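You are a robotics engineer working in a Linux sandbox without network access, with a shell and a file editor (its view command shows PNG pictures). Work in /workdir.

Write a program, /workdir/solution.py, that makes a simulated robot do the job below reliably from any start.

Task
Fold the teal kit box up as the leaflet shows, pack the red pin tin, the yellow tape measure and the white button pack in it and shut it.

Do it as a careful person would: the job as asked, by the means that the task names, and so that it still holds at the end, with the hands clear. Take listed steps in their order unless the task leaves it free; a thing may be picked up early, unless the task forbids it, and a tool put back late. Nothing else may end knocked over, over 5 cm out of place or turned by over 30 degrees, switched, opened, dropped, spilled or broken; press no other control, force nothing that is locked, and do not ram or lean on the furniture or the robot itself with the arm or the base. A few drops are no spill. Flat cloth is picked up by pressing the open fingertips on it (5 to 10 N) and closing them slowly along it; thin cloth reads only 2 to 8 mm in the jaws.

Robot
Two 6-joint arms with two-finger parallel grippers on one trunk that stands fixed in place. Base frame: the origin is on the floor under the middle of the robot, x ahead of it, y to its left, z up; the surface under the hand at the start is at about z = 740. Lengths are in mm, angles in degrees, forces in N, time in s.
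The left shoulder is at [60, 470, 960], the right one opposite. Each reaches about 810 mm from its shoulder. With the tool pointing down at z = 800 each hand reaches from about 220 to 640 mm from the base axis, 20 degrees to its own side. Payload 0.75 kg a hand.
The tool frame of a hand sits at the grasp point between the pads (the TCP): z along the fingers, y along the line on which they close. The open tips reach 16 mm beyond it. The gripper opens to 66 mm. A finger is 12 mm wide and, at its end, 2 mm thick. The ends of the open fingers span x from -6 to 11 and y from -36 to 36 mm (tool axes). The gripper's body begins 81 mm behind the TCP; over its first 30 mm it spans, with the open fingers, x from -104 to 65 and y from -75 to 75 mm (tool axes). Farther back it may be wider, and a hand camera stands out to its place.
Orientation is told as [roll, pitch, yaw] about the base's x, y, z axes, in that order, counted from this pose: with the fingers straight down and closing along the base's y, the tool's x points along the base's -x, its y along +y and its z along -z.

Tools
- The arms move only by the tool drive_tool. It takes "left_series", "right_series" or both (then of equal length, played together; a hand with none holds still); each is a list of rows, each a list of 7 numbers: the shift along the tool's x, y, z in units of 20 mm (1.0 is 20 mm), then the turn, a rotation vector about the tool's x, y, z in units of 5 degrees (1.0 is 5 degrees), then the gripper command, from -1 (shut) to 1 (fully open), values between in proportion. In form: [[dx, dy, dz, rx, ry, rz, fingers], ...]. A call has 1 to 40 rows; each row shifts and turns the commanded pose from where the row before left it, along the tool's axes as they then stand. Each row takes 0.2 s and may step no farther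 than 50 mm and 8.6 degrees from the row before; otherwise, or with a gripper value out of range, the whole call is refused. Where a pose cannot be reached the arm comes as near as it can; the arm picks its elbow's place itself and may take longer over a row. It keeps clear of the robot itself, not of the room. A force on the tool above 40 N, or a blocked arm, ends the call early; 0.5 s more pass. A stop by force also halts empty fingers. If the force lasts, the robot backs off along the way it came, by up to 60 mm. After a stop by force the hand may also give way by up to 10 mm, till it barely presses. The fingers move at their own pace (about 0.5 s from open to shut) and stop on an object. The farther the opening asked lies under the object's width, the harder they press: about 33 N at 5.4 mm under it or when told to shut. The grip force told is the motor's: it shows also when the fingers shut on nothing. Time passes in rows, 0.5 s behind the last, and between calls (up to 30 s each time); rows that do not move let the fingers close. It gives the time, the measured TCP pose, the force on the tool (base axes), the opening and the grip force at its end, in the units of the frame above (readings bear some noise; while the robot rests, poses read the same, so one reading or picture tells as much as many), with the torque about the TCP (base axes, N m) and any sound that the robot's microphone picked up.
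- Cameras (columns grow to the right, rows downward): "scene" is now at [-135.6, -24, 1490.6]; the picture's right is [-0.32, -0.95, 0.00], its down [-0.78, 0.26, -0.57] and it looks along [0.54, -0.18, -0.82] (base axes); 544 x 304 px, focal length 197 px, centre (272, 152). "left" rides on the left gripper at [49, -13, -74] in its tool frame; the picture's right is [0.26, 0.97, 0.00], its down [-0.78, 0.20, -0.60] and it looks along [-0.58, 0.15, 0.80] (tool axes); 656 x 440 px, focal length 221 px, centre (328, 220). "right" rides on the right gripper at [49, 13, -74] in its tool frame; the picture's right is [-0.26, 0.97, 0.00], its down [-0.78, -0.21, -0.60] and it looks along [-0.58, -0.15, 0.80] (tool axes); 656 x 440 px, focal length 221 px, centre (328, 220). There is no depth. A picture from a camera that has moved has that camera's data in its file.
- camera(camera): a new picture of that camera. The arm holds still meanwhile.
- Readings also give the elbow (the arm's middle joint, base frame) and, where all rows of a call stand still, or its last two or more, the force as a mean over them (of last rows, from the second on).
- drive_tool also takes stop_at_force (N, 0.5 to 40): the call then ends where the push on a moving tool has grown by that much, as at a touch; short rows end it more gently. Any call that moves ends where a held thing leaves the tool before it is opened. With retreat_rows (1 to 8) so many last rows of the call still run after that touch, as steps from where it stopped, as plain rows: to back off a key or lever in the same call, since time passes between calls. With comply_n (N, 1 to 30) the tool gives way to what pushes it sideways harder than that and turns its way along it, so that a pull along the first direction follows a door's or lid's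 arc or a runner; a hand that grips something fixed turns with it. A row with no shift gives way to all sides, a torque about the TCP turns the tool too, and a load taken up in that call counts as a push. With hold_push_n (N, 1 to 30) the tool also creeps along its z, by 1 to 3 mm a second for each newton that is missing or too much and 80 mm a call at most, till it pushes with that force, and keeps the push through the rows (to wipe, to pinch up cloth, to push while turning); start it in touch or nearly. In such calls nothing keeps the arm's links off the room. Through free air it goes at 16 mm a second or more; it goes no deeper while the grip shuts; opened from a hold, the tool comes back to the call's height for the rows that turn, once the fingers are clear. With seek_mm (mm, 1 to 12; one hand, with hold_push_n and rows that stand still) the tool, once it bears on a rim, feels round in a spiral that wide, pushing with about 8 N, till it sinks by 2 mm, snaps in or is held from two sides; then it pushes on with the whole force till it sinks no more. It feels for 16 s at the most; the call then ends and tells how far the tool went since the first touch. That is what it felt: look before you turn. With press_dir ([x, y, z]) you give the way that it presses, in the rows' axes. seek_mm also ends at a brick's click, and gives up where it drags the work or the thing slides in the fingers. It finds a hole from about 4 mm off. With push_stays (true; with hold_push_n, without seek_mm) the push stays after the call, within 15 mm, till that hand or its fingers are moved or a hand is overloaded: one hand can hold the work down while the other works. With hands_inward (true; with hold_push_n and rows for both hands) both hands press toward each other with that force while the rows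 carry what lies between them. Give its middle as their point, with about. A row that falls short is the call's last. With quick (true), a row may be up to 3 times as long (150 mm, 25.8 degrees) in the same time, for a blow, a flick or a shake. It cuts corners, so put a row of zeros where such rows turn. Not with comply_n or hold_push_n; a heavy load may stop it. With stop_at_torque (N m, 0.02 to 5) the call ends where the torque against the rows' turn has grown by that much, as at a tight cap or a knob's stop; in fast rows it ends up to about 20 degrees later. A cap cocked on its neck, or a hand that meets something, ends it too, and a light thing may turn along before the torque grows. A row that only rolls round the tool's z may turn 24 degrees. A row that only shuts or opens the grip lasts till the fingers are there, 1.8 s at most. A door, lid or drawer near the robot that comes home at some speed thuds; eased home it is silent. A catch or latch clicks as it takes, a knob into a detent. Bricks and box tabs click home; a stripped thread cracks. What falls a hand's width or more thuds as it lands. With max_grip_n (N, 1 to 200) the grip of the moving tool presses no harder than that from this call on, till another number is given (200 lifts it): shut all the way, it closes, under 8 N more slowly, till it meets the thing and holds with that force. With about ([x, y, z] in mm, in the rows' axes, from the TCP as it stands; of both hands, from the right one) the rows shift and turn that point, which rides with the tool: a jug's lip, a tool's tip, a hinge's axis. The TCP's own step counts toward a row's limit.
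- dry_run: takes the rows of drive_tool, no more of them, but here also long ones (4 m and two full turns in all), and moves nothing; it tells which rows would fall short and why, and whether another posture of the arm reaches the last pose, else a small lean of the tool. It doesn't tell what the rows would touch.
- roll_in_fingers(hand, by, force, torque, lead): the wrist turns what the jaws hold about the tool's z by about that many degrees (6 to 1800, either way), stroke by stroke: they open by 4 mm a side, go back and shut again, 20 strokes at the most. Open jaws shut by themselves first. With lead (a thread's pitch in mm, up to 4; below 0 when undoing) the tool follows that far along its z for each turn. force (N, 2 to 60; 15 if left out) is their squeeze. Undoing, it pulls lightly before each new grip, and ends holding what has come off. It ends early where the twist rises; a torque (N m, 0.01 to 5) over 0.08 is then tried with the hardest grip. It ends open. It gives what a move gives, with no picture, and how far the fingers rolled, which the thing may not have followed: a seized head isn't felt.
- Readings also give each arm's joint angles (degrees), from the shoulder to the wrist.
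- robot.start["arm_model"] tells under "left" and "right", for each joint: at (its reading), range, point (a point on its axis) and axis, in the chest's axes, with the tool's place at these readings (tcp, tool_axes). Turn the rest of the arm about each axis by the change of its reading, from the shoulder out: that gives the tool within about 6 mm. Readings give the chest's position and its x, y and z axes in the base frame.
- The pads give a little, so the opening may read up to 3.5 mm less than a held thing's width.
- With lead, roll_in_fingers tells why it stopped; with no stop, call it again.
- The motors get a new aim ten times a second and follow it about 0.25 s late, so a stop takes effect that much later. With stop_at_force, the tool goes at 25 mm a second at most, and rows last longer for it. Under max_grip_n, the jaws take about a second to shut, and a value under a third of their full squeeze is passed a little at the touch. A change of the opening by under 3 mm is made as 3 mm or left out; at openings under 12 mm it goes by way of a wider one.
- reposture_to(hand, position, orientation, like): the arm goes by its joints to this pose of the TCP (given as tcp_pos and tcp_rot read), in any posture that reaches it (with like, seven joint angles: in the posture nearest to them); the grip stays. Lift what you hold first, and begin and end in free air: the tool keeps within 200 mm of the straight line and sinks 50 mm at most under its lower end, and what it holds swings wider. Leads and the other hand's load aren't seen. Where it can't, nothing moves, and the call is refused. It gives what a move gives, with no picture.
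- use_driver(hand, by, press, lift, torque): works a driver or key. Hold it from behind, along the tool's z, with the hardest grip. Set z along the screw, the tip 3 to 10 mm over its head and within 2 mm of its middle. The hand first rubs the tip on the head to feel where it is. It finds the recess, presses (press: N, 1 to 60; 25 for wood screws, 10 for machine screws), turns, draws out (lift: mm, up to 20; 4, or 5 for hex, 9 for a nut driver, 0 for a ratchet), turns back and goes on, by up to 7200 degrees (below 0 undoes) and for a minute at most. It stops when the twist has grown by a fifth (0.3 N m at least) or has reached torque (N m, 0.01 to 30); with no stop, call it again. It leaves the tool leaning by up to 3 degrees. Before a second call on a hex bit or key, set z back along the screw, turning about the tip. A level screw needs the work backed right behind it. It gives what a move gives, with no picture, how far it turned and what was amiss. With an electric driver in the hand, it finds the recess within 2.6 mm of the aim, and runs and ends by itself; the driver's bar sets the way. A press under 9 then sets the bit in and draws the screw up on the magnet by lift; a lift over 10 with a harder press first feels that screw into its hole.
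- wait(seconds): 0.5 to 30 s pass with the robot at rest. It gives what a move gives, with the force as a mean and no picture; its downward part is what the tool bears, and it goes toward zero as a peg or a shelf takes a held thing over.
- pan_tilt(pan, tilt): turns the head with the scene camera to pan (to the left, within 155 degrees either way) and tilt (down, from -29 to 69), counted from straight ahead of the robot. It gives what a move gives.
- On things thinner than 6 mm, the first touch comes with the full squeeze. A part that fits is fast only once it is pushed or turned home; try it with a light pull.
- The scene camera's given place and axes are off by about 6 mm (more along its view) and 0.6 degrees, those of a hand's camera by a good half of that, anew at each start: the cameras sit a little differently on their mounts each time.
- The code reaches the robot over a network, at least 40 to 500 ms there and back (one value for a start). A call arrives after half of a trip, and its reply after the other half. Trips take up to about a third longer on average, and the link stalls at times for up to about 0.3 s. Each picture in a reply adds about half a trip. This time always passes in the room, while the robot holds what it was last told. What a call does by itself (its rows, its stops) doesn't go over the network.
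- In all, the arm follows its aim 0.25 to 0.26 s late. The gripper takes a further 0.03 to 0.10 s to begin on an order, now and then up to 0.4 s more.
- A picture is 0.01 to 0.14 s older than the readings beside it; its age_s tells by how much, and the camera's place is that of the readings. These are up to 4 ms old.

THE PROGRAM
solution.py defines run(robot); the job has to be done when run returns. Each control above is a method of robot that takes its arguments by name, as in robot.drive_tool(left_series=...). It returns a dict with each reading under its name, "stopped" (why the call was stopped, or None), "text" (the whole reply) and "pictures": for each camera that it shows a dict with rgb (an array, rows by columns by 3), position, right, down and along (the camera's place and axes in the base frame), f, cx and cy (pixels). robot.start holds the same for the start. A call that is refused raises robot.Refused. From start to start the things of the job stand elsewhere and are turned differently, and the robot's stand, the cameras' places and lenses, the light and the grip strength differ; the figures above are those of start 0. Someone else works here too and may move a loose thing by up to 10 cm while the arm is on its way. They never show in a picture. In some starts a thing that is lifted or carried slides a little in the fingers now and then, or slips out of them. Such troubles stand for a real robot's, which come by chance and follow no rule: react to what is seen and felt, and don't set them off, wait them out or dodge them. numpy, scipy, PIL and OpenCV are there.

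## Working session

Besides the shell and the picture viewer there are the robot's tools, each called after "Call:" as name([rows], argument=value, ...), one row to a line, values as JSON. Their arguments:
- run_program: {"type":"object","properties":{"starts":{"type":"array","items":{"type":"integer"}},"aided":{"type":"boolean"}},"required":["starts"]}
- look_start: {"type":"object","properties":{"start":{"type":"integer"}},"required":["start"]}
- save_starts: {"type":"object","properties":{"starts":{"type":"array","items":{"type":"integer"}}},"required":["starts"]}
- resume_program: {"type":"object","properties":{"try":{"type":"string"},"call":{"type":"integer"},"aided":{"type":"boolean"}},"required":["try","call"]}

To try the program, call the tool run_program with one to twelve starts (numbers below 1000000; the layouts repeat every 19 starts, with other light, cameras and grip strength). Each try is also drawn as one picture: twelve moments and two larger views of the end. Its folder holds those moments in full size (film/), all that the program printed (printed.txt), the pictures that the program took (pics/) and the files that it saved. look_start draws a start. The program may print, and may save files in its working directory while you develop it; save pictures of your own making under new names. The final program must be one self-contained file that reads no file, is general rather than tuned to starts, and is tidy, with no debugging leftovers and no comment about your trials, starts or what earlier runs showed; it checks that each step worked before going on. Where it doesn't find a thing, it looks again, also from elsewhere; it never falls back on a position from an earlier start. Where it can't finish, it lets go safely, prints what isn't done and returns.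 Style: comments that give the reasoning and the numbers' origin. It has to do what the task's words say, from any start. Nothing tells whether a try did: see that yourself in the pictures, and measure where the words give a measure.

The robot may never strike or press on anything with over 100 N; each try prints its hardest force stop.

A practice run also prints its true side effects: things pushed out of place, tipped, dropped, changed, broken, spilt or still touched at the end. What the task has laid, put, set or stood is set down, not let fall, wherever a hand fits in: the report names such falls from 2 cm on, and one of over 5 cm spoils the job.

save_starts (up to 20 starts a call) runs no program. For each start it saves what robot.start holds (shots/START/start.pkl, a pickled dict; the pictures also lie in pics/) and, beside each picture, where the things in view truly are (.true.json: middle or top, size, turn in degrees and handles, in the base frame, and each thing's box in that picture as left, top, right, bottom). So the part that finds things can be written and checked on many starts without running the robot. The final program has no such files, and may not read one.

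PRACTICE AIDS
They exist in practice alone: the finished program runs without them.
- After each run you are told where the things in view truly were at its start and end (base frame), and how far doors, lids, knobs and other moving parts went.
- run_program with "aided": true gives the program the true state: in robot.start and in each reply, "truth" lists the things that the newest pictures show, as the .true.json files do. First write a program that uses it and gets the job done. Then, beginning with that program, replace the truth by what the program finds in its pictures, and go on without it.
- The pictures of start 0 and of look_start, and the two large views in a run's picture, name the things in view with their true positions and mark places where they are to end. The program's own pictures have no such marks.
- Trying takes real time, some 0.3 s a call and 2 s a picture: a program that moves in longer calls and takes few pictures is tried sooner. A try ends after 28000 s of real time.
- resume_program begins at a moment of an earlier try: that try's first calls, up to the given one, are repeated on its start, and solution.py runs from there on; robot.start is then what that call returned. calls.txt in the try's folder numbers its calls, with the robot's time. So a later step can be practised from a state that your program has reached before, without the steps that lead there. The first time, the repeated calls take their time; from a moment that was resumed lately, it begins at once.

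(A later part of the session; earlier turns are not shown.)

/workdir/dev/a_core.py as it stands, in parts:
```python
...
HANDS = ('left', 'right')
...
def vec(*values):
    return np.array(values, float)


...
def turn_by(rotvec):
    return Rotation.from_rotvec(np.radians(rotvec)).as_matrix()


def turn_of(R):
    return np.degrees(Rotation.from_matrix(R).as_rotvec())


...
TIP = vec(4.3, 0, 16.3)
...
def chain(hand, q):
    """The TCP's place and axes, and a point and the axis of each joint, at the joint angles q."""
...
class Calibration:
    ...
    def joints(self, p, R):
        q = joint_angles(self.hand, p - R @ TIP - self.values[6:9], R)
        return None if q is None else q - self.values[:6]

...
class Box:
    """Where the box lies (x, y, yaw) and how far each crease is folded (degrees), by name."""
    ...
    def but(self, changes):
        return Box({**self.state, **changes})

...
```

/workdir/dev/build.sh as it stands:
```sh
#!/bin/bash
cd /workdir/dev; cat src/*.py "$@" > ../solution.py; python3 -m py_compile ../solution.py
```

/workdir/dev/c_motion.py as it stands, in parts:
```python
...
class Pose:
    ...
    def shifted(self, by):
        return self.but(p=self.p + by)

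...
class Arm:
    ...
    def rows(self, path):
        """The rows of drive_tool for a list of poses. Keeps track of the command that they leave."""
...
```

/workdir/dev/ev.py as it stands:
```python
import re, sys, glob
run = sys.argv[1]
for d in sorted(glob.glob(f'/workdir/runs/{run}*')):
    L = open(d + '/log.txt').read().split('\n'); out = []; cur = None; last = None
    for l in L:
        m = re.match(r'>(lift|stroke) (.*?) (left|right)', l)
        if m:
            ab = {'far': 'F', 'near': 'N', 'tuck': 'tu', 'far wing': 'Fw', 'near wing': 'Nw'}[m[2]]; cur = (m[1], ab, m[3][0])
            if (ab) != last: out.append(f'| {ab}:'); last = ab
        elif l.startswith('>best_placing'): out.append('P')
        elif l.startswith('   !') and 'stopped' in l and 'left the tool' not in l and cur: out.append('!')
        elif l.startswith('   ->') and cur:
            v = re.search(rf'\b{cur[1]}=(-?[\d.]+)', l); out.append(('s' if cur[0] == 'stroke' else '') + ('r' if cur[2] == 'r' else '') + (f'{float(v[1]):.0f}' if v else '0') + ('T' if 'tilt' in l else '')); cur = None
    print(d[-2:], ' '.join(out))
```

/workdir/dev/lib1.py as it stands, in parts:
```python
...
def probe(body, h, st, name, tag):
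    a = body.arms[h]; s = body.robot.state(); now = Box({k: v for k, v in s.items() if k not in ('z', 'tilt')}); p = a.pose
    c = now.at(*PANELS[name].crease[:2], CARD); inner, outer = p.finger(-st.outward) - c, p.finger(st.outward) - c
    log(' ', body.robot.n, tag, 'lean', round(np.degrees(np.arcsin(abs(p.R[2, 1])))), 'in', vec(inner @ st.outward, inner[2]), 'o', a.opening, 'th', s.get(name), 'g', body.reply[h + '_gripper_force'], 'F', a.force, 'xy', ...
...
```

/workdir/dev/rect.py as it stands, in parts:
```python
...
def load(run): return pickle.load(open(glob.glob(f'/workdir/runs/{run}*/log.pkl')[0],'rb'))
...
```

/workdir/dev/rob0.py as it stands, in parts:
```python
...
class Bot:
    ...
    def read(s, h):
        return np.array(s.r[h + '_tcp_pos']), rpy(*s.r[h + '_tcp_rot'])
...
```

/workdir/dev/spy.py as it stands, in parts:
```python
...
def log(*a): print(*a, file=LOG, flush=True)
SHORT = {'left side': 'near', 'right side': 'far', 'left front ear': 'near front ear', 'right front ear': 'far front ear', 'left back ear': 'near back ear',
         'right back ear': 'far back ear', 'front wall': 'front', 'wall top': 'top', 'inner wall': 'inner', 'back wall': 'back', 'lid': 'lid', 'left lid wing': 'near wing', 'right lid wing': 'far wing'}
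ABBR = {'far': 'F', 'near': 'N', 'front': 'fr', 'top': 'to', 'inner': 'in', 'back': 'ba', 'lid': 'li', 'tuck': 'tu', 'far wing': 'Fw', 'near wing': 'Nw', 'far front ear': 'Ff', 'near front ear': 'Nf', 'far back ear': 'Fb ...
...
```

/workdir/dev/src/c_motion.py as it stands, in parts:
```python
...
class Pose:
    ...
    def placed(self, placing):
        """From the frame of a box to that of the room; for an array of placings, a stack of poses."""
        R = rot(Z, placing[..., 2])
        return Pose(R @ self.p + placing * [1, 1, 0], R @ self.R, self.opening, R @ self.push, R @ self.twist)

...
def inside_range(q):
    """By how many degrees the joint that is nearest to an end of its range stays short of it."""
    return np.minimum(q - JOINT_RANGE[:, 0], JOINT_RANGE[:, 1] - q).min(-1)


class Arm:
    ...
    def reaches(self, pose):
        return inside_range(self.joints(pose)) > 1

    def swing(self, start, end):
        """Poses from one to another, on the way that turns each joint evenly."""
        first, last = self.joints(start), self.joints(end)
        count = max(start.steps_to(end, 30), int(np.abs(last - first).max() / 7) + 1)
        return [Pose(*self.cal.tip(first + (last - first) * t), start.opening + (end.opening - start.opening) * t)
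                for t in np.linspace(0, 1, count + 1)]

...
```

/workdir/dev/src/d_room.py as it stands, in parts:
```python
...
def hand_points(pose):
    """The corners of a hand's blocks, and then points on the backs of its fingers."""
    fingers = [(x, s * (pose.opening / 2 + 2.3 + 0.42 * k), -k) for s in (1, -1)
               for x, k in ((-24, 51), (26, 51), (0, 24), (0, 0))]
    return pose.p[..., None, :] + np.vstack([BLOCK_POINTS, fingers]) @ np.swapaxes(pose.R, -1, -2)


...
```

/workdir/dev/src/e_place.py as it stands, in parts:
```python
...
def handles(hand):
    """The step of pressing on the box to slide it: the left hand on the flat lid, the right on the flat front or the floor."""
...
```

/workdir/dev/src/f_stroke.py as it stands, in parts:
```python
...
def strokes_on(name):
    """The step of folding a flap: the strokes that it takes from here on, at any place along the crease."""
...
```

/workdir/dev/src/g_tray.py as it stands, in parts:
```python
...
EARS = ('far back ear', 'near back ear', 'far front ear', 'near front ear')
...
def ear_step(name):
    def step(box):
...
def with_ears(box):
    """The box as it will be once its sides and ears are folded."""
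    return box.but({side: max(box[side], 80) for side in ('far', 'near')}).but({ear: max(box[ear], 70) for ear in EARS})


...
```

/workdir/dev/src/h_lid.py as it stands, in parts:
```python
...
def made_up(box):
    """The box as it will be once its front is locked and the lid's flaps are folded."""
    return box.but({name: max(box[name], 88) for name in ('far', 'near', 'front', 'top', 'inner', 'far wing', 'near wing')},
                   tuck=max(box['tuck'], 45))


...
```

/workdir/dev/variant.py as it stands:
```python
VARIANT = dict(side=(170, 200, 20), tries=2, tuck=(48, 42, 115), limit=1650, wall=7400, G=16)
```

```bash
cd /workdir/dev; cat > ev3.py <<'E'
import re, sys, glob
# roll summary: per call hand v,z,opening and (front,top,inner), sides, ears
for d in sorted(glob.glob(f'/workdir/runs/{sys.argv[1]}*')):
    if d[-2:] not in sys.argv[2:]: continue
    st = {}; on = False; out = []; n = 0
    for l in open(d + '/log.txt'):
        for k, v in re.findall(r'\b(\w+)=(-?[\d.]+)', l): st[k] = float(v)
        g = lambda k: f'{st.get(k, 0):.0f}'
        if l.startswith('>roll_front'): on = True; out.append('\n ROLL ' + l.split()[1] + f" S{g('F')}/{g('N')} E{g('Ff')}/{g('Nf')}:"); n += 1
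        if l.startswith(('CHECKPOINT lock', 'Traceback')) and on or n > 2: break
        if not on: continue
        if l.startswith('   !'): out.append('[' + re.sub(r'\W+', ' ', l)[5:45] + ']')
        m = re.match(r'\s+\d+ (roll_front|press_ridge) r \[(.*?)\] e.*?F\[(.*?)\] o(\d+)', l)
        if m and (st.get('in', 0) > 25 or m[1] == 'press_ridge'):
            p = m[2].split(); F = m[3].split(); s = f"{'R' if m[1] == 'press_ridge' else ''}{p[1]},{p[2]}o{m[4]}F{F[2]}:{g('fr')}/{g('to')}/{g('in')}"
            out.append(s)
        if l.startswith('   ->'): out.append(f"=>{g('fr')}/{g('to')}/{g('in')} S{g('F')}/{g('N')}")
    print(d[-2:], ' '.join(out))
E
python3 ev3.py 052 31 33 35 36 47
```

```text
31 
 ROLL 16 S83/78 E82/84: -56,32o43F6:91/98/28 -59,30o37F6:91/98/36 [stopped in row 2 right hand the held thi] -63,11o29F-4:91/98/60 -64,11o28F-1:91/98/60 -71,13o8F-2:91/72/108 -76,16o44F-4:90/79/100 -75,82o54F-3:90/79/100 =>90/80/100 S89/89 [heard click click ] R-53,66o0F3:90/80/100 R-54,54o0F12:90/80/100 R-55,53o0F22:90/90/89 =>89/91/88 S89/89
33 
 ROLL 0 S83/74 E81/84: -55,38o44F12:90/83/34 -62,18o35F4:90/98/50 -61,15o31F4:90/98/54 -62,15o29F3:90/98/56 -62,15o29F3:90/98/56 -62,12o29F5:90/98/59 -71,11o9F1:90/72/108 -73,9o44F-2:90/79/100 -73,69o55F-3:90/80/99 [heard click click ] =>90/80/99 S89/89 R-52,66o0F4:90/80/99 R-55,63o0F-5:90/80/99 R-53,65o0F-4:90/80/99 R-55,54o0F10:90/80/99 R-55,54o0F18:90/85/94 =>89/86/94 S89/89
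35 
 ROLL 22 S84/82 E84/90: -56,32o43F6:90/98/26 -58,32o39F6:90/98/30 -60,20o28F2:90/98/54 -60,6o30F0:90/98/59 -70,7o9F1:90/72/108 -68,16o44F1:90/70/108 -70,67o54F-4:90/70/108 =>90/70/108 S88/90 R-53,63o0F2:90/70/108 R-54,61o0F-4:90/70/108 R-54,65o0F-4:90/70/108 R-56,54o0F13:90/70/108 R-56,54o0F21:90/70/108 R-56,54o0F27:90/70/107 =>90/70/107 S88/90 =>90/70/107 S88/90 =>90/70/107 S88/90 =>90/70/107 S88/90 
 ROLL 22 S88/90 E90/90: -126,118o66F3:90/70/107 -124,108o66F3:90/70/107 -73,74o66F3:90/70/107 -72,77o66F-4:90/70/107 -61,69o66F3:90/70/107 -61,66o66F1:90/70/107 -60,66o66F-5:90/70/107 -61,70o66F-6:90/70/107 -61,72o66F-6:90/70/107 -61,13o36F3:90/70/107 -63,15o32F-2:90/70/107 -64,10o29F-1:90/70/107 -72,6o9F0:90/70/109 -72,13o44F0:90/70/109 -73,68o55F-3:90/70/109 =>90/70/108 S88/90 R-55,63o0F4:90/70/108 R-55,66o0F-5:90/70/108 R-57,55o0F13:90/70/108 R-57,54o0F23:90/70/108 R-57,54o0F30:90/70/107 =>90/70/107 S88/90 R-55,63o0F3:90/70/107 R-55,64o0F-5:90/70/107 R-56,54o0F14:90/70/107 R-57,54o0F20:90/70/107 R-57,54o0F29:90/70/107 =>90/70/107 S88/90
36 
 ROLL 22 S84/72 E85/87: -56,29o43F4:89/98/32 [stopped in row 2 right hand the held thi] -59,26o35F-2:89/98/42 [stopped in row 3 right hand the held thi] -61,13o32F1:89/98/56 -60,13o28F8:89/98/60 -66,14o9F-2:90/71/109 -66,16o45F-3:90/70/109 -67,79o54F-3:90/70/109 =>90/70/108 S88/88 R-51,66o0F3:90/70/108 R-53,66o0F-2:90/70/108 R-55,55o0F15:90/70/108 R-55,55o0F24:90/70/108 R-56,55o0F32:90/70/108 =>90/70/108 S88/88 
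 ROLL 22 S88/88 E90/90: -122,108o66F1:90/70/108 -123,110o66F-3:90/70/108 -71,77o66F3:90/70/108 -60,68o66F2:90/70/108 -60,67o66F-4:90/70/108 -60,68o66F-4:90/70/108 -60,69o66F-4:90/70/108 -61,67o66F-5:90/70/108 -60,16o36F2:90/70/108 -62,15o29F2:90/70/87 -61,15o30F2:90/70/87 -62,12o29F0:90/71/86 -62,13o29F-1:88/71/86 -68,11o9F0:90/69/111 -70,12o44F-2:90/69/108 -70,73o54F-4:90/69/108 =>90/70/108 S88/88 R-53,65o0F3:90/70/108 R-53,64o0F-2:90/70/108 R-54,65o0F-5:90/70/108 R-56,55o0F15:90/70/108 R-56,55o0F23:90/70/108 R-56,55o0F33:90/70/107 =>90/70/107 S88/88 R-53,65o0F3:90/70/107 R-55,54o0F15:90/70/107 R-55,54o0F23:90/70/107 R-55,55o0F32:90/70/107 =>90/70/107 S88/88
47 
 ROLL 22 S84/77 E86/86: -55,28o44F5:90/98/33 [stopped in row 2 right hand the held thi] -59,27o36F0:90/98/40 -63,9o31F5:90/98/57 [stopped in row 1 right hand the held thi] -64,7o29F-1:90/98/59 -71,6o9F-1:90/73/107 -76,7o44F-3:90/78/101 -75,69o55F-4:90/80/100 =>90/80/99 S89/89 [heard click click ] R-49,67o0F3:90/80/99 R-53,62o0F-4:90/80/99 R-54,65o0F-5:90/80/99 R-55,54o0F14:90/80/99 R-55,53o0F18:89/86/93 =>89/87/92 S89/89
```

```bash
cd /workdir/dev; python3 - <<'E'
import re, glob
for s in (31,33,47,35,36):
    st = {}; L = open(f'/workdir/runs/052_start{s}/log.txt').read().split('\n'); k0 = 0
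    for l in L:
        for k, v in re.findall(r'\b(\w+)=(-?[\d.]+)', l): st[k] = float(v)
        m = re.match(r'\s+(\d+) roll_front r \[(.*?)\] e\[(.*?)\] F\[(.*?)\] o(\d+)', l)
        if m and int(m[5]) < 11: k0 = 2
        if m and k0:
            k0 -= 1; print(s, m[1], ' '.join(m[2].split()), 'F', ' '.join(m[4].split()), 'o' + m[5], [st[k] for k in ('fr', 'to', 'in')], round(sum(st[k] for k in ('fr', 'to', 'in')), 1), [st[k] for k in ('F', 'N', 'Ff', 'Nf', 'x', 'y', 'yaw')])
E
ls /workdir/runs/052_start35/film | head -3; python3 - <<'E'
import pickle
P=pickle.load(open('/workdir/runs/052_start35/pics.pkl','rb')); print([(i,p['n'],p['name']) for i,p in enumerate(P) if 350<p['n']<372])
import glob; print(len(P), len(glob.glob('/workdir/runs/052_start35/pics/*.png')), sorted(glob.glob('/workdir/runs/052_start35/pics/*.png'))[:6])
E
```

```text
31 307 -5 -71 13 F 8 10 -2 o8 [90.6, 72.5, 107.7] 270.8 [88.5, 88.5, 89.8, 89.8, 422.0, 61.0, 7.0]
31 308 -2 -76 16 F 7 8 -4 o44 [89.5, 79.2, 99.9] 268.6 [88.5, 88.5, 89.8, 89.8, 422.0, 61.0, 7.0]
33 496 -1 -71 11 F 6 7 1 o9 [90.4, 72.3, 107.9] 270.6 [88.4, 88.4, 89.7, 89.8, 367.0, 25.0, -1.0]
33 497 -2 -73 9 F 3 6 -2 o44 [90.4, 79.0, 100.1] 269.5 [88.4, 88.4, 89.7, 89.8, 367.0, 25.0, -1.0]
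47 375 -7 -71 6 F 6 12 -1 o9 [89.5, 73.2, 107.0] 269.7 [88.5, 88.5, 89.8, 89.8, 363.0, 124.0, 6.0]
47 376 -1 -76 7 F 4 9 -3 o44 [89.5, 78.3, 100.7] 268.5 [88.5, 88.5, 89.8, 89.8, 364.0, 128.0, 6.0]
35 351 -5 -70 7 F 6 10 1 o9 [90.5, 71.8, 108.4] 270.7 [88.4, 90.8, 90.2, 89.5, 375.0, 122.0, 5.0]
35 352 -3 -68 16 F -6 -11 1 o44 [90.5, 69.7, 108.4] 268.6 [88.4, 90.8, 90.2, 89.5, 375.0, 122.0, 5.0]
35 411 -4 -72 6 F 7 11 0 o9 [89.7, 70.1, 109.2] 269.0 [88.3, 89.9, 89.6, 89.6, 382.0, 101.0, 6.0]
35 412 1 -72 13 F 0 0 0 o44 [89.7, 70.1, 109.2] 269.0 [88.3, 89.9, 89.6, 89.6, 382.0, 101.0, 6.0]
36 413 -15 -66 14 F 7 12 -2 o9 [90.4, 71.4, 108.8] 270.6 [88.4, 88.4, 89.6, 89.9, 355.0, 110.0, 8.0]
36 414 -21 -66 16 F 4 5 -3 o45 [90.4, 69.9, 108.8] 269.1 [88.4, 88.4, 89.6, 89.9, 355.0, 110.0, 8.0]
36 449 -3 -68 11 F 9 14 0 o9 [90.3, 69.2, 110.9] 270.4 [88.3, 88.3, 89.5, 89.4, 356.0, 113.0, 8.0]
36 450 -1 -70 12 F 1 4 -2 o44 [90.3, 69.2, 108.5] 268.0 [88.3, 88.3, 89.5, 89.4, 356.0, 113.0, 8.0]
00_0s.png
01_88s.png
02_172s.png
[(77, 355, 'right'), (78, 365, 'left'), (79, 366, 'right'), (80, 367, 'scene'), (81, 370, 'left'), (82, 371, 'right')]
145 148 ['/workdir/runs/052_start35/pics/000_left.png', '/workdir/runs/052_start35/pics/000_right.png', '/workdir/runs/052_start35/pics/000_scene.png', '/workdir/runs/052_start35/pics/004_left.png', '/workdir/runs/052_start35/pics/006_left.png', '/workdir/runs/052_start35/pics/009_left.png']
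```

```bash
cd /workdir/dev
./sec 052_start34 'best_placing .366' 9 170; echo; ./sec 052_start39 'best_placing .372' 400 150 | grep -A14 '>stroke near' | tail -11;  ./sec 052_start39 'best_placing .312' 14 150 | tail -8; echo; ./sec 052_start42 'best_placing .360' 16 170
```

```text
<best_placing [366 320 -15] cpu 1.7
 116 go l [-1 193 74] e[-1.8 -2.5 0.2] F[5 -3 -2] o0 g18 | 
 117 go r [2 -159 71] e[0.3 -0.8 -4.1] F[-4 -5 1] o0 g18 | 
 -> 120 x=318 y=142 yaw=-1 F=81 Ff=-29.6 Fb=-29.6
 121 slide l [2 194 13] e[0.8 -1.6 -0.3] F[2 -1 2] o0 g19 | 
 122 slide r [5 -160 12] e[3.2 -2 -3.1] F[0 1 3] o0 g19 | 
 123 slide r [4 -159 12] e[3 -1 -2.8] F[3 4 -2] o0 g18 | 
 124 slide r [3 -160 12] e[1.3 -1.9 -3] F[3 6 -4] o0 g19 | 
 125 slide r [2 -160 13] e[1 -1.8 -1.7] F[3 3 -4] o0 g19 | 

 171 stroke l [-97 -1 3] e[-0.4 -0.7 0.4] F[-5 2 21] o66 g0 | z=741
 172 stroke l [-78 0 19] e[-1.3 -0 1.2] F[-6 0 24] o39 g0 | x=383 y=324 N=111.7
 173 stroke l [-69 1 7] e[-3.5 0.9 2.6] F[-6 0 33] o8 g25 | x=382 y=325 Nf=-73.6 N=159.6 Nb=-73.6
 ! 174 ['stopped in row 1 (left hand): the force on the tool passed its limit at 48 N (the readings are from after the stop); the commanded pose is no
 174 stroke l [-71 1 13] e[0 0 0] F[1 0 -1] o15 g1 | z=744 Nf=-35.3 N=144.8 Nb=-35.3
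 175 stroke l [-97 3 77] e[0.1 3.5 -4] F[6 0 -3] o66 g0 | x=349 y=335 yaw=-8 z=875 tilt=68 N=82.4 ba=-1.7
 -> 176 x=348 y=335 yaw=-8 z=875 tilt=69 fr=0.8 Ff=-9.5 F=83.5 Nf=-35.2 N=82.4 ba=-1.7 Fb=-9.6 li=-0.7 Nb=-35.2
CHECKPOINT fold_sides call 176 t 393.9 x=348 y=335 yaw=-8 z=875 tilt=69 fr=0.8 Ff=-9.5 F=83.5 Nf=-35.2 N=82.4 ba=-1.7 Fb=-9.6 li=-0.7 Nb=-35.2
 margin ear_step -25.0
>best_placing
<best_placing [312 200 5] cpu 2.4
<best_placing None cpu 4.1
 margin ear_step -25.0
>best_placing
<best_placing None cpu 4.0
 margin ear_step -25.0
>best_placing
<best_placing None cpu 4.3
 margin ear_step -25.0

<best_placing [360 320 -25] cpu 1.4
 153 go l [45 145 76] e[-0.8 -0.8 2.4] F[2 -4 -2] o0 g23 | 
 154 go r [0 -155 74] e[-1.4 3.2 -2.5] F[-5 -3 3] o0 g26 | 
 -> 157 x=292 y=66 yaw=16 F=82.2 Fb=-5.8 Nb=1 Ff=-5.7 Nf=0.8
 158 slide l [47 146 11] e[0.8 0.8 -2.4] F[-1 0 3] o0 g23 | 
 159 slide l [48 146 14] e[2 0 0.3] F[2 -5 -4] o0 g23 | 
 160 slide l [46 146 14] e[-0.6 0.1 0.1] F[2 -2 -4] o0 g22 | 
 161 slide r [-3 -158 14] e[-4.5 0.2 -2.5] F[-3 -1 3] o0 g25 | 
 162 slide r [0 -158 16] e[-1.3 0.6 -0.5] F[0 0 -5] o0 g26 | 
 163 slide l [46 145 4] e[-0.3 -0.3 0.4] F[-2 2 11] o0 g23 r [1 -158 6] e[-0.2 0.5 0] F[-2 -3 14] o0 g26 | 
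 ! 165 ["right hand out of reach, approached as far as the arm can: row 21 (row 21: the arm would meet the robot's body; short by 4.0 mm and 1.0 degrees)"]
 165 slide l [209 348 4] e[0 0 0] F[-13 7 24] o0 g23 r [51 83 7] e[0 0 0] F[8 1 11] o0 g26 | x=332 y=303 yaw=-6
 ! 166 ["right hand out of reach, approached as far as the arm can: row 1 (row 1: the arm would meet the robot's body; short by 9.0 mm and 1.0 degrees)"]
 166 slide l [214 345 4] e[0 0 0] F[-13 6 24] o0 g23 r [50 84 7] e[0 0 0] F[7 2 11] o0 g26 | x=334 yaw=-7
 ! 167 ["right hand out of reach, approached as far as the arm can: row 1 (row 1: the arm would meet the robot's body; short by 8.0 mm and 1.0 degrees)"]
 167 slide l [219 342 4] e[0 0 0] F[-16 7 27] o0 g23 r [50 85 7] e[0 0 0] F[7 2 10] o0 g25 | x=336 yaw=-8
```

```bash
cd /workdir/dev
cat > r.py <<'E'
def run(robot):
    rng = np.random.default_rng(int(time.time() * 1000) % 2 ** 31); flat = Box(dict(x=0, y=0, yaw=0)); out = []
    up = flat.but(far=80, near=80); ears = with_ears(up); made = made_up(ears)
    groups = [(strokes_on('far'), flat), (strokes_on('near'), flat), (strokes_on('near'), flat), (strokes_on('near wing'), made), (strokes_on('tuck'), made), *[(ear_step(e), up) for e in EARS], (crease_step, ears), (roll_step, ears),
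              (back_step, made), (shut_step, made), (handles('right'), flat), (handles('right'), ears), (handles('left'), flat)]
    groups = [[(h, p) for way in step(b) for h, ps in way.poses.items() for p in ps] for step, b in groups]
    arms = {h: Arm(h, robot.start) for h in HANDS}; t0 = time.time()
    def deck(h, pose):
        q = arms[h].joints(pose); j = chain(h, q)[2]; fore = j[3][0] + (j[2][0] - j[3][0]) * np.linspace(0, 1, 9)[:, None]; c = hand_points(pose)
        return min(np.maximum(c[:, 0] - 177, c[:, 2] - 885).min(), np.maximum(fore[:, 0] - 177, fore[:, 2] - 885).min() - 25)
    while time.time() - t0 < 420:
        g = groups[rng.integers(len(groups))]; h, pose = g[rng.integers(len(g))]; arm = arms[h]
        pose = pose.placed(vec(520, rng.uniform(-40, 330), rng.uniform(-30, 25))).shifted(Z * rng.uniform(-10, 25)); pose = pose.but(R=turn_by(rng.normal(0, 3, 3)) @ pose.R)
        x = next((x for x in range(0, 400, 8) if deck(h, pose.shifted(-x * X)) < 0), None)
        if x is None: continue
        line = [pose.shifted((d - x) * X) for d in np.arange(48, -57, -4)]
        if not all(inside_range(arm.joints(p)) > 2 for p in line[::4]): continue
        high = line[0].shifted(Z * 90)
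        if not arm.reaches(high): continue
        sw = arm.swing(arm.pose, high); path = [sw[i] for i in np.linspace(0, len(sw) - 1, 9).round().astype(int)[1:]] + line
        p0, R0 = arm.command; rows = []
        for P in path:
            p = P.p - P.R @ TIP; rows.append([float(v) for v in (*((p - p0) @ R0 / 20), *(turn_of(R0.T @ P.R) / 5), 2 * min(P.opening, 66) / 66 - 1)]); p0, R0 = p, P.R
        try: text = robot.dry_run(**{h + '_series': rows})['text']
        except Exception as e: text = 'ERR' + repr(e)
        out.append((h, [(P.p, P.R, P.opening) for P in line], text))
    pickle.dump(out, open('probe.pkl', 'wb')); print(len(out))
E
./build.sh spy.py truth.py variant.py r.py
```

```text
(no output)
```

Call:
run_program(starts=[19,21])

```text
start 19: the program ran to its end; ended at 74 s after 235 calls; force stops 0; side effects: none; picture: runs/053_start19/film.png
truly, at the start (base frame, mm): teal kit box middle [278.0, 157.0, 741.0], turned 0.0 degrees; red pin tin middle [386.0, -134.0, 759.0], turned -176.0 degrees; teal kit box inside top [278.0, 159.0, 743.0], turned 0.0 degrees; yellow tape measure middle [388.0, -224.0, 758.0], turned 161.0 degrees; white button pack middle [389.0, -314.0, 759.0], turned 177.0 degrees; notions board middle [388.0, -224.0, 744.0], turned -179.0 degrees; teal kit box front wall middle [278.0, 55.0, 741.0], turned to -0.0 degrees (shut 90.0, open 0.0); teal kit box wall top middle [278.0, 26.0, 741.0], turned to -0.0 degrees (shut 90.0, open 0.0); teal kit box inner wall middle [278.0, -3.0, 741.0], turned to -0.0 degrees (shut 90.0, open 0.0); teal kit box right front ear middle [392.0, 54.0, 741.0], turned to -0.0 degrees (shut 90.0, open 0.0); teal kit box left front ear middle [163.0, 54.0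, 741.0], turned to -0.0 degrees (shut 90.0, open 0.0); teal kit box right side middle [392.0, 157.0, 741.0], turned to 0.0 degrees (shut 90.0, open 0.0); teal kit box left side middle [163.0, 157.0, 741.0], turned to 0.0 degrees (shut 90.0, open 0.0); teal kit box back wall middle [278.0, 259.0, 741.0], turned to -0.0 degrees (shut 90.0, open 0.0); box leaflet middle [583.0, 126.0, 873.0], turned -91.0 degrees; teal kit box right back ear middle [392.0, 259.0, 741.0], turned to 0.0 degrees (shut 90.0, open 0.0)
truly, at the end (base frame, mm): teal kit box middle [278.0, 157.0, 741.0], turned 0.0 degrees; red pin tin middle [386.0, -134.0, 759.0], turned -176.0 degrees; teal kit box inside top [278.0, 159.0, 743.0], turned 0.0 degrees; yellow tape measure middle [388.0, -224.0, 758.0], turned 161.0 degrees; white button pack middle [389.0, -314.0, 759.0], turned 177.0 degrees; notions board middle [388.0, -224.0, 744.0], turned -179.0 degrees; teal kit box front wall middle [278.0, 55.0, 741.0], turned to -0.0 degrees (shut 90.0, open 0.0); teal kit box wall top middle [278.0, 26.0, 741.0], turned to -0.0 degrees (shut 90.0, open 0.0); teal kit box inner wall middle [278.0, -3.0, 741.0], turned to -0.0 degrees (shut 90.0, open 0.0); teal kit box right front ear middle [392.0, 54.0, 741.0], turned to -0.0 degrees (shut 90.0, open 0.0); teal kit box left front ear middle [163.0, 54.0, 741.0], turned to -0.0 degrees (shut 90.0, open 0.0); teal kit box right side middle [392.0, 157.0, 741.0], turned to 0.0 degrees (shut 90.0, open 0.0); teal kit box left side middle [163.0, 157.0, 741.0], turned to 0.0 degrees (shut 90.0, open 0.0); teal kit box back wall middle [278.0, 259.0, 741.0], turned to -0.0 degrees (shut 90.0, open 0.0); box leaflet middle [583.0, 126.0, 873.0],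 turned -91.0 degrees; teal kit box right back ear middle [392.0, 259.0, 741.0], turned to 0.0 degrees (shut 90.0, open 0.0)
truly, parts that move: teal kit box front wall turns from 90 (shut) to 0 (open) degrees: -0 at the start, -0 to -0 on the way, -0 at the end; teal kit box wall top turns from 90 (shut) to 0 (open) degrees: -0 at the start, -0 to -0 on the way, -0 at the end; teal kit box inner wall turns from 90 (shut) to 0 (open) degrees: -0 at the start, -0 to -0 on the way, -0 at the end; teal kit box right front ear turns from 90 (shut) to 0 (open) degrees: -0 at the start, -0 to -0 on the way, -0 at the end; teal kit box left front ear turns from 90 (shut) to 0 (open) degrees: -0 at the start, -0 to -0 on the way, -0 at the end; teal kit box right side turns from 90 (shut) to 0 (open) degrees: 0 at the start, 0 to 0 on the way, 0 at the end; teal kit box left side turns from 90 (shut) to 0 (open) degrees: 0 at the start, 0 to 0 on the way, 0 at the end; teal kit box back wall turns from 90 (shut) to 0 (open) degrees: -0 at the start, -0 to -0 on the way, -0 at the end
235

start 21: the program ran to its end; ended at 50 s after 338 calls; force stops 0; side effects: none; picture: runs/053_start21/film.png
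truly, at the start (base frame, mm): teal kit box middle [453.0, 83.0, 741.0], turned 5.0 degrees; red pin tin middle [450.0, -206.0, 759.0], turned -103.0 degrees; teal kit box inside top [453.0, 85.0, 743.0], turned 5.0 degrees; yellow tape measure middle [537.0, -230.0, 758.0], turned -126.0 degrees; white button pack middle [624.0, -255.0, 759.0], turned -110.0 degrees; teal kit box left side middle [339.0, 73.0, 741.0], turned to 0.0 degrees (shut 90.0, open 0.0); teal kit box left front ear middle [348.0, -29.0, 741.0], turned to -0.0 degrees (shut 90.0, open 0.0); teal kit box left back ear middle [330.0, 174.0, 741.0], turned to 0.0 degrees (shut 90.0, open 0.0); teal kit box front wall middle [462.0, -19.0, 741.0], turned to -0.0 degrees (shut 90.0, open 0.0); teal kit box back wall middle [444.0, 185.0, 741.0], turned to -0.0 degrees (shut 90.0, open 0.0); teal kit box wall top middle [464.0, -47.0, 741.0], turned to -0.0 degrees (shut 90.0, open 0.0); teal kit box inner wall middle [467.0, -76.0, 741.0], turned to -0.0 degrees (shut 90.0, open 0.0); teal kit box left lid wing middle [332.0, 276.0, 741.0], turned to 0.0 degrees (shut 90.0, open 0.0); teal kit box right side middle [567.0, 93.0, 741.0], turned to 0.0 degrees (shut 90.0, open 0.0); teal kit box lid middle [435.0, 282.0, 741.0], turned to 0.0 degrees (shut 90.0, open 0.0); teal kit box right front ear middle [576.0, -9.0, 741.0], turned to -0.0 degrees (shut 90.0, open 0.0)
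truly, at the end (base frame, mm): teal kit box middle [453.0, 83.0, 741.0], turned 5.0 degrees; red pin tin middle [450.0, -206.0, 759.0], turned -103.0 degrees; teal kit box inside top [453.0, 85.0, 743.0], turned 5.0 degrees; yellow tape measure middle [537.0, -230.0, 758.0], turned -126.0 degrees; white button pack middle [624.0, -255.0, 759.0], turned -110.0 degrees; teal kit box left side middle [339.0, 73.0, 741.0], turned to 0.0 degrees (shut 90.0, open 0.0); teal kit box left front ear middle [348.0, -29.0, 741.0], turned to -0.0 degrees (shut 90.0, open 0.0); teal kit box left back ear middle [330.0, 174.0, 741.0], turned to 0.0 degrees (shut 90.0, open 0.0); teal kit box front wall middle [462.0, -19.0, 741.0], turned to -0.0 degrees (shut 90.0, open 0.0); teal kit box back wall middle [444.0, 185.0, 741.0], turned to -0.0 degrees (shut 90.0, open 0.0); teal kit box wall top middle [464.0, -47.0, 741.0], turned to -0.0 degrees (shut 90.0, open 0.0); teal kit box inner wall middle [467.0, -76.0, 741.0], turned to -0.0 degrees (shut 90.0, open 0.0); teal kit box left lid wing middle [332.0, 276.0, 741.0], turned to 0.0 degrees (shut 90.0, open 0.0); teal kit box right side middle [567.0, 93.0, 741.0], turned to 0.0 degrees (shut 90.0, open 0.0); teal kit box lid middle [435.0, 282.0, 741.0], turned to 0.0 degrees (shut 90.0, open 0.0); teal kit box right front ear middle [576.0, -9.0, 741.0], turned to -0.0 degrees (shut 90.0, open 0.0)
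truly, parts that move: teal kit box left side turns from 90 (shut) to 0 (open) degrees: 0 at the start, 0 to 0 on the way, 0 at the end; teal kit box left front ear turns from 90 (shut) to 0 (open) degrees: -0 at the start, -0 to -0 on the way, -0 at the end; teal kit box left back ear turns from 90 (shut) to 0 (open) degrees: 0 at the start, 0 to 0 on the way, 0 at the end; teal kit box front wall turns from 90 (shut) to 0 (open) degrees: -0 at the start, -0 to -0 on the way, -0 at the end; teal kit box back wall turns from 90 (shut) to 0 (open) degrees: -0 at the start, -0 to -0 on the way, -0 at the end; teal kit box wall top turns from 90 (shut) to 0 (open) degrees: -0 at the start, -0 to -0 on the way, -0 at the end; teal kit box inner wall turns from 90 (shut) to 0 (open) degrees: -0 at the start, -0 to -0 on the way, -0 at the end; teal kit box left lid wing turns from 90 (shut) to 0 (open) degrees: 0 at the start, 0 to 0 on the way, 0 at the end
338
```

```bash
cd /workdir/runs; python3 - <<'E'
import pickle,glob
O=[o for f in glob.glob('053*/probe.pkl') for o in pickle.load(open(f,'rb'))]
print(len(O))
for o in O[:3]: print(o[0], o[2][:520].replace('\n',' / '))
E
```

```text
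573
left left hand would fall short: row 20, 21, 22, 23, 24, 25, 26, 27, 28, 29, 30, 31, 32, 33, 34, 35 (row 20: the arm would meet the robot's body; short by 3.0 mm and 0.0 degrees; no clear posture reaches the last pose from here)
left left hand would fall short: row 23, 24, 25, 26, 27, 28, 29, 30, 31, 32, 33, 34, 35 (row 23: the arm would meet the robot's body; short by 5.0 mm and 0.0 degrees; no clear posture reaches the last pose from here)
left left hand would fall short: row 19, 20, 21, 22, 23, 24, 25, 26, 27, 28, 29, 30, 31, 32, 33, 34, 35 (row 19: the arm would meet the robot's body; short by 6.0 mm and 0.0 degrees; no clear posture reaches the last pose from here)
```

```bash
cd /workdir/dev; ls; wc -l src/*.py *.py; cat build.sh
```

```text
a_core.py
all.sh
b_vision.py
ba.py
build.sh
c_motion.py
cal.py
devtools.py
e1.py
env.py
ev.py
ev2.py
ev3.py
fing.py
hinges.py
kin.py
lg
lib0.py
lib1.py
mont.py
off.py
old
r.py
r_full.py
rect.py
rob0.py
sec
spy.py
src
st.py
stiff.py
stub.py
test1.py
trk.py
trk2.py
trueposes.npy
truth.py
util.py
variant.py
x33.py
x34.py
   241 src/a_core.py
   277 src/b_vision.py
   218 src/c_motion.py
   186 src/d_room.py
   166 src/e_place.py
   205 src/f_stroke.py
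   289 src/g_tray.py
   174 src/h_lid.py
    68 src/i_pack.py
    57 src/j_job.py
   220 a_core.py
   277 b_vision.py
    70 ba.py
   186 c_motion.py
    26 cal.py
    52 devtools.py
    31 e1.py
    13 env.py
    14 ev.py
    18 ev2.py
    18 ev3.py
    45 fing.py
    22 hinges.py
    41 kin.py
    17 lib0.py
    23 lib1.py
    20 mont.py
     5 off.py
    27 r.py
     4 r_full.py
    17 rect.py
    46 rob0.py
    79 spy.py
    24 st.py
    27 stiff.py
    51 stub.py
    11 test1.py
    13 trk.py
     9 trk2.py
    43 truth.py
    15 util.py
     1 variant.py
    58 x33.py
    81 x34.py
  3485 total
#!/bin/bash
cd /workdir/dev; cat src/*.py "$@" > ../solution.py; python3 -m py_compile ../solution.py
```

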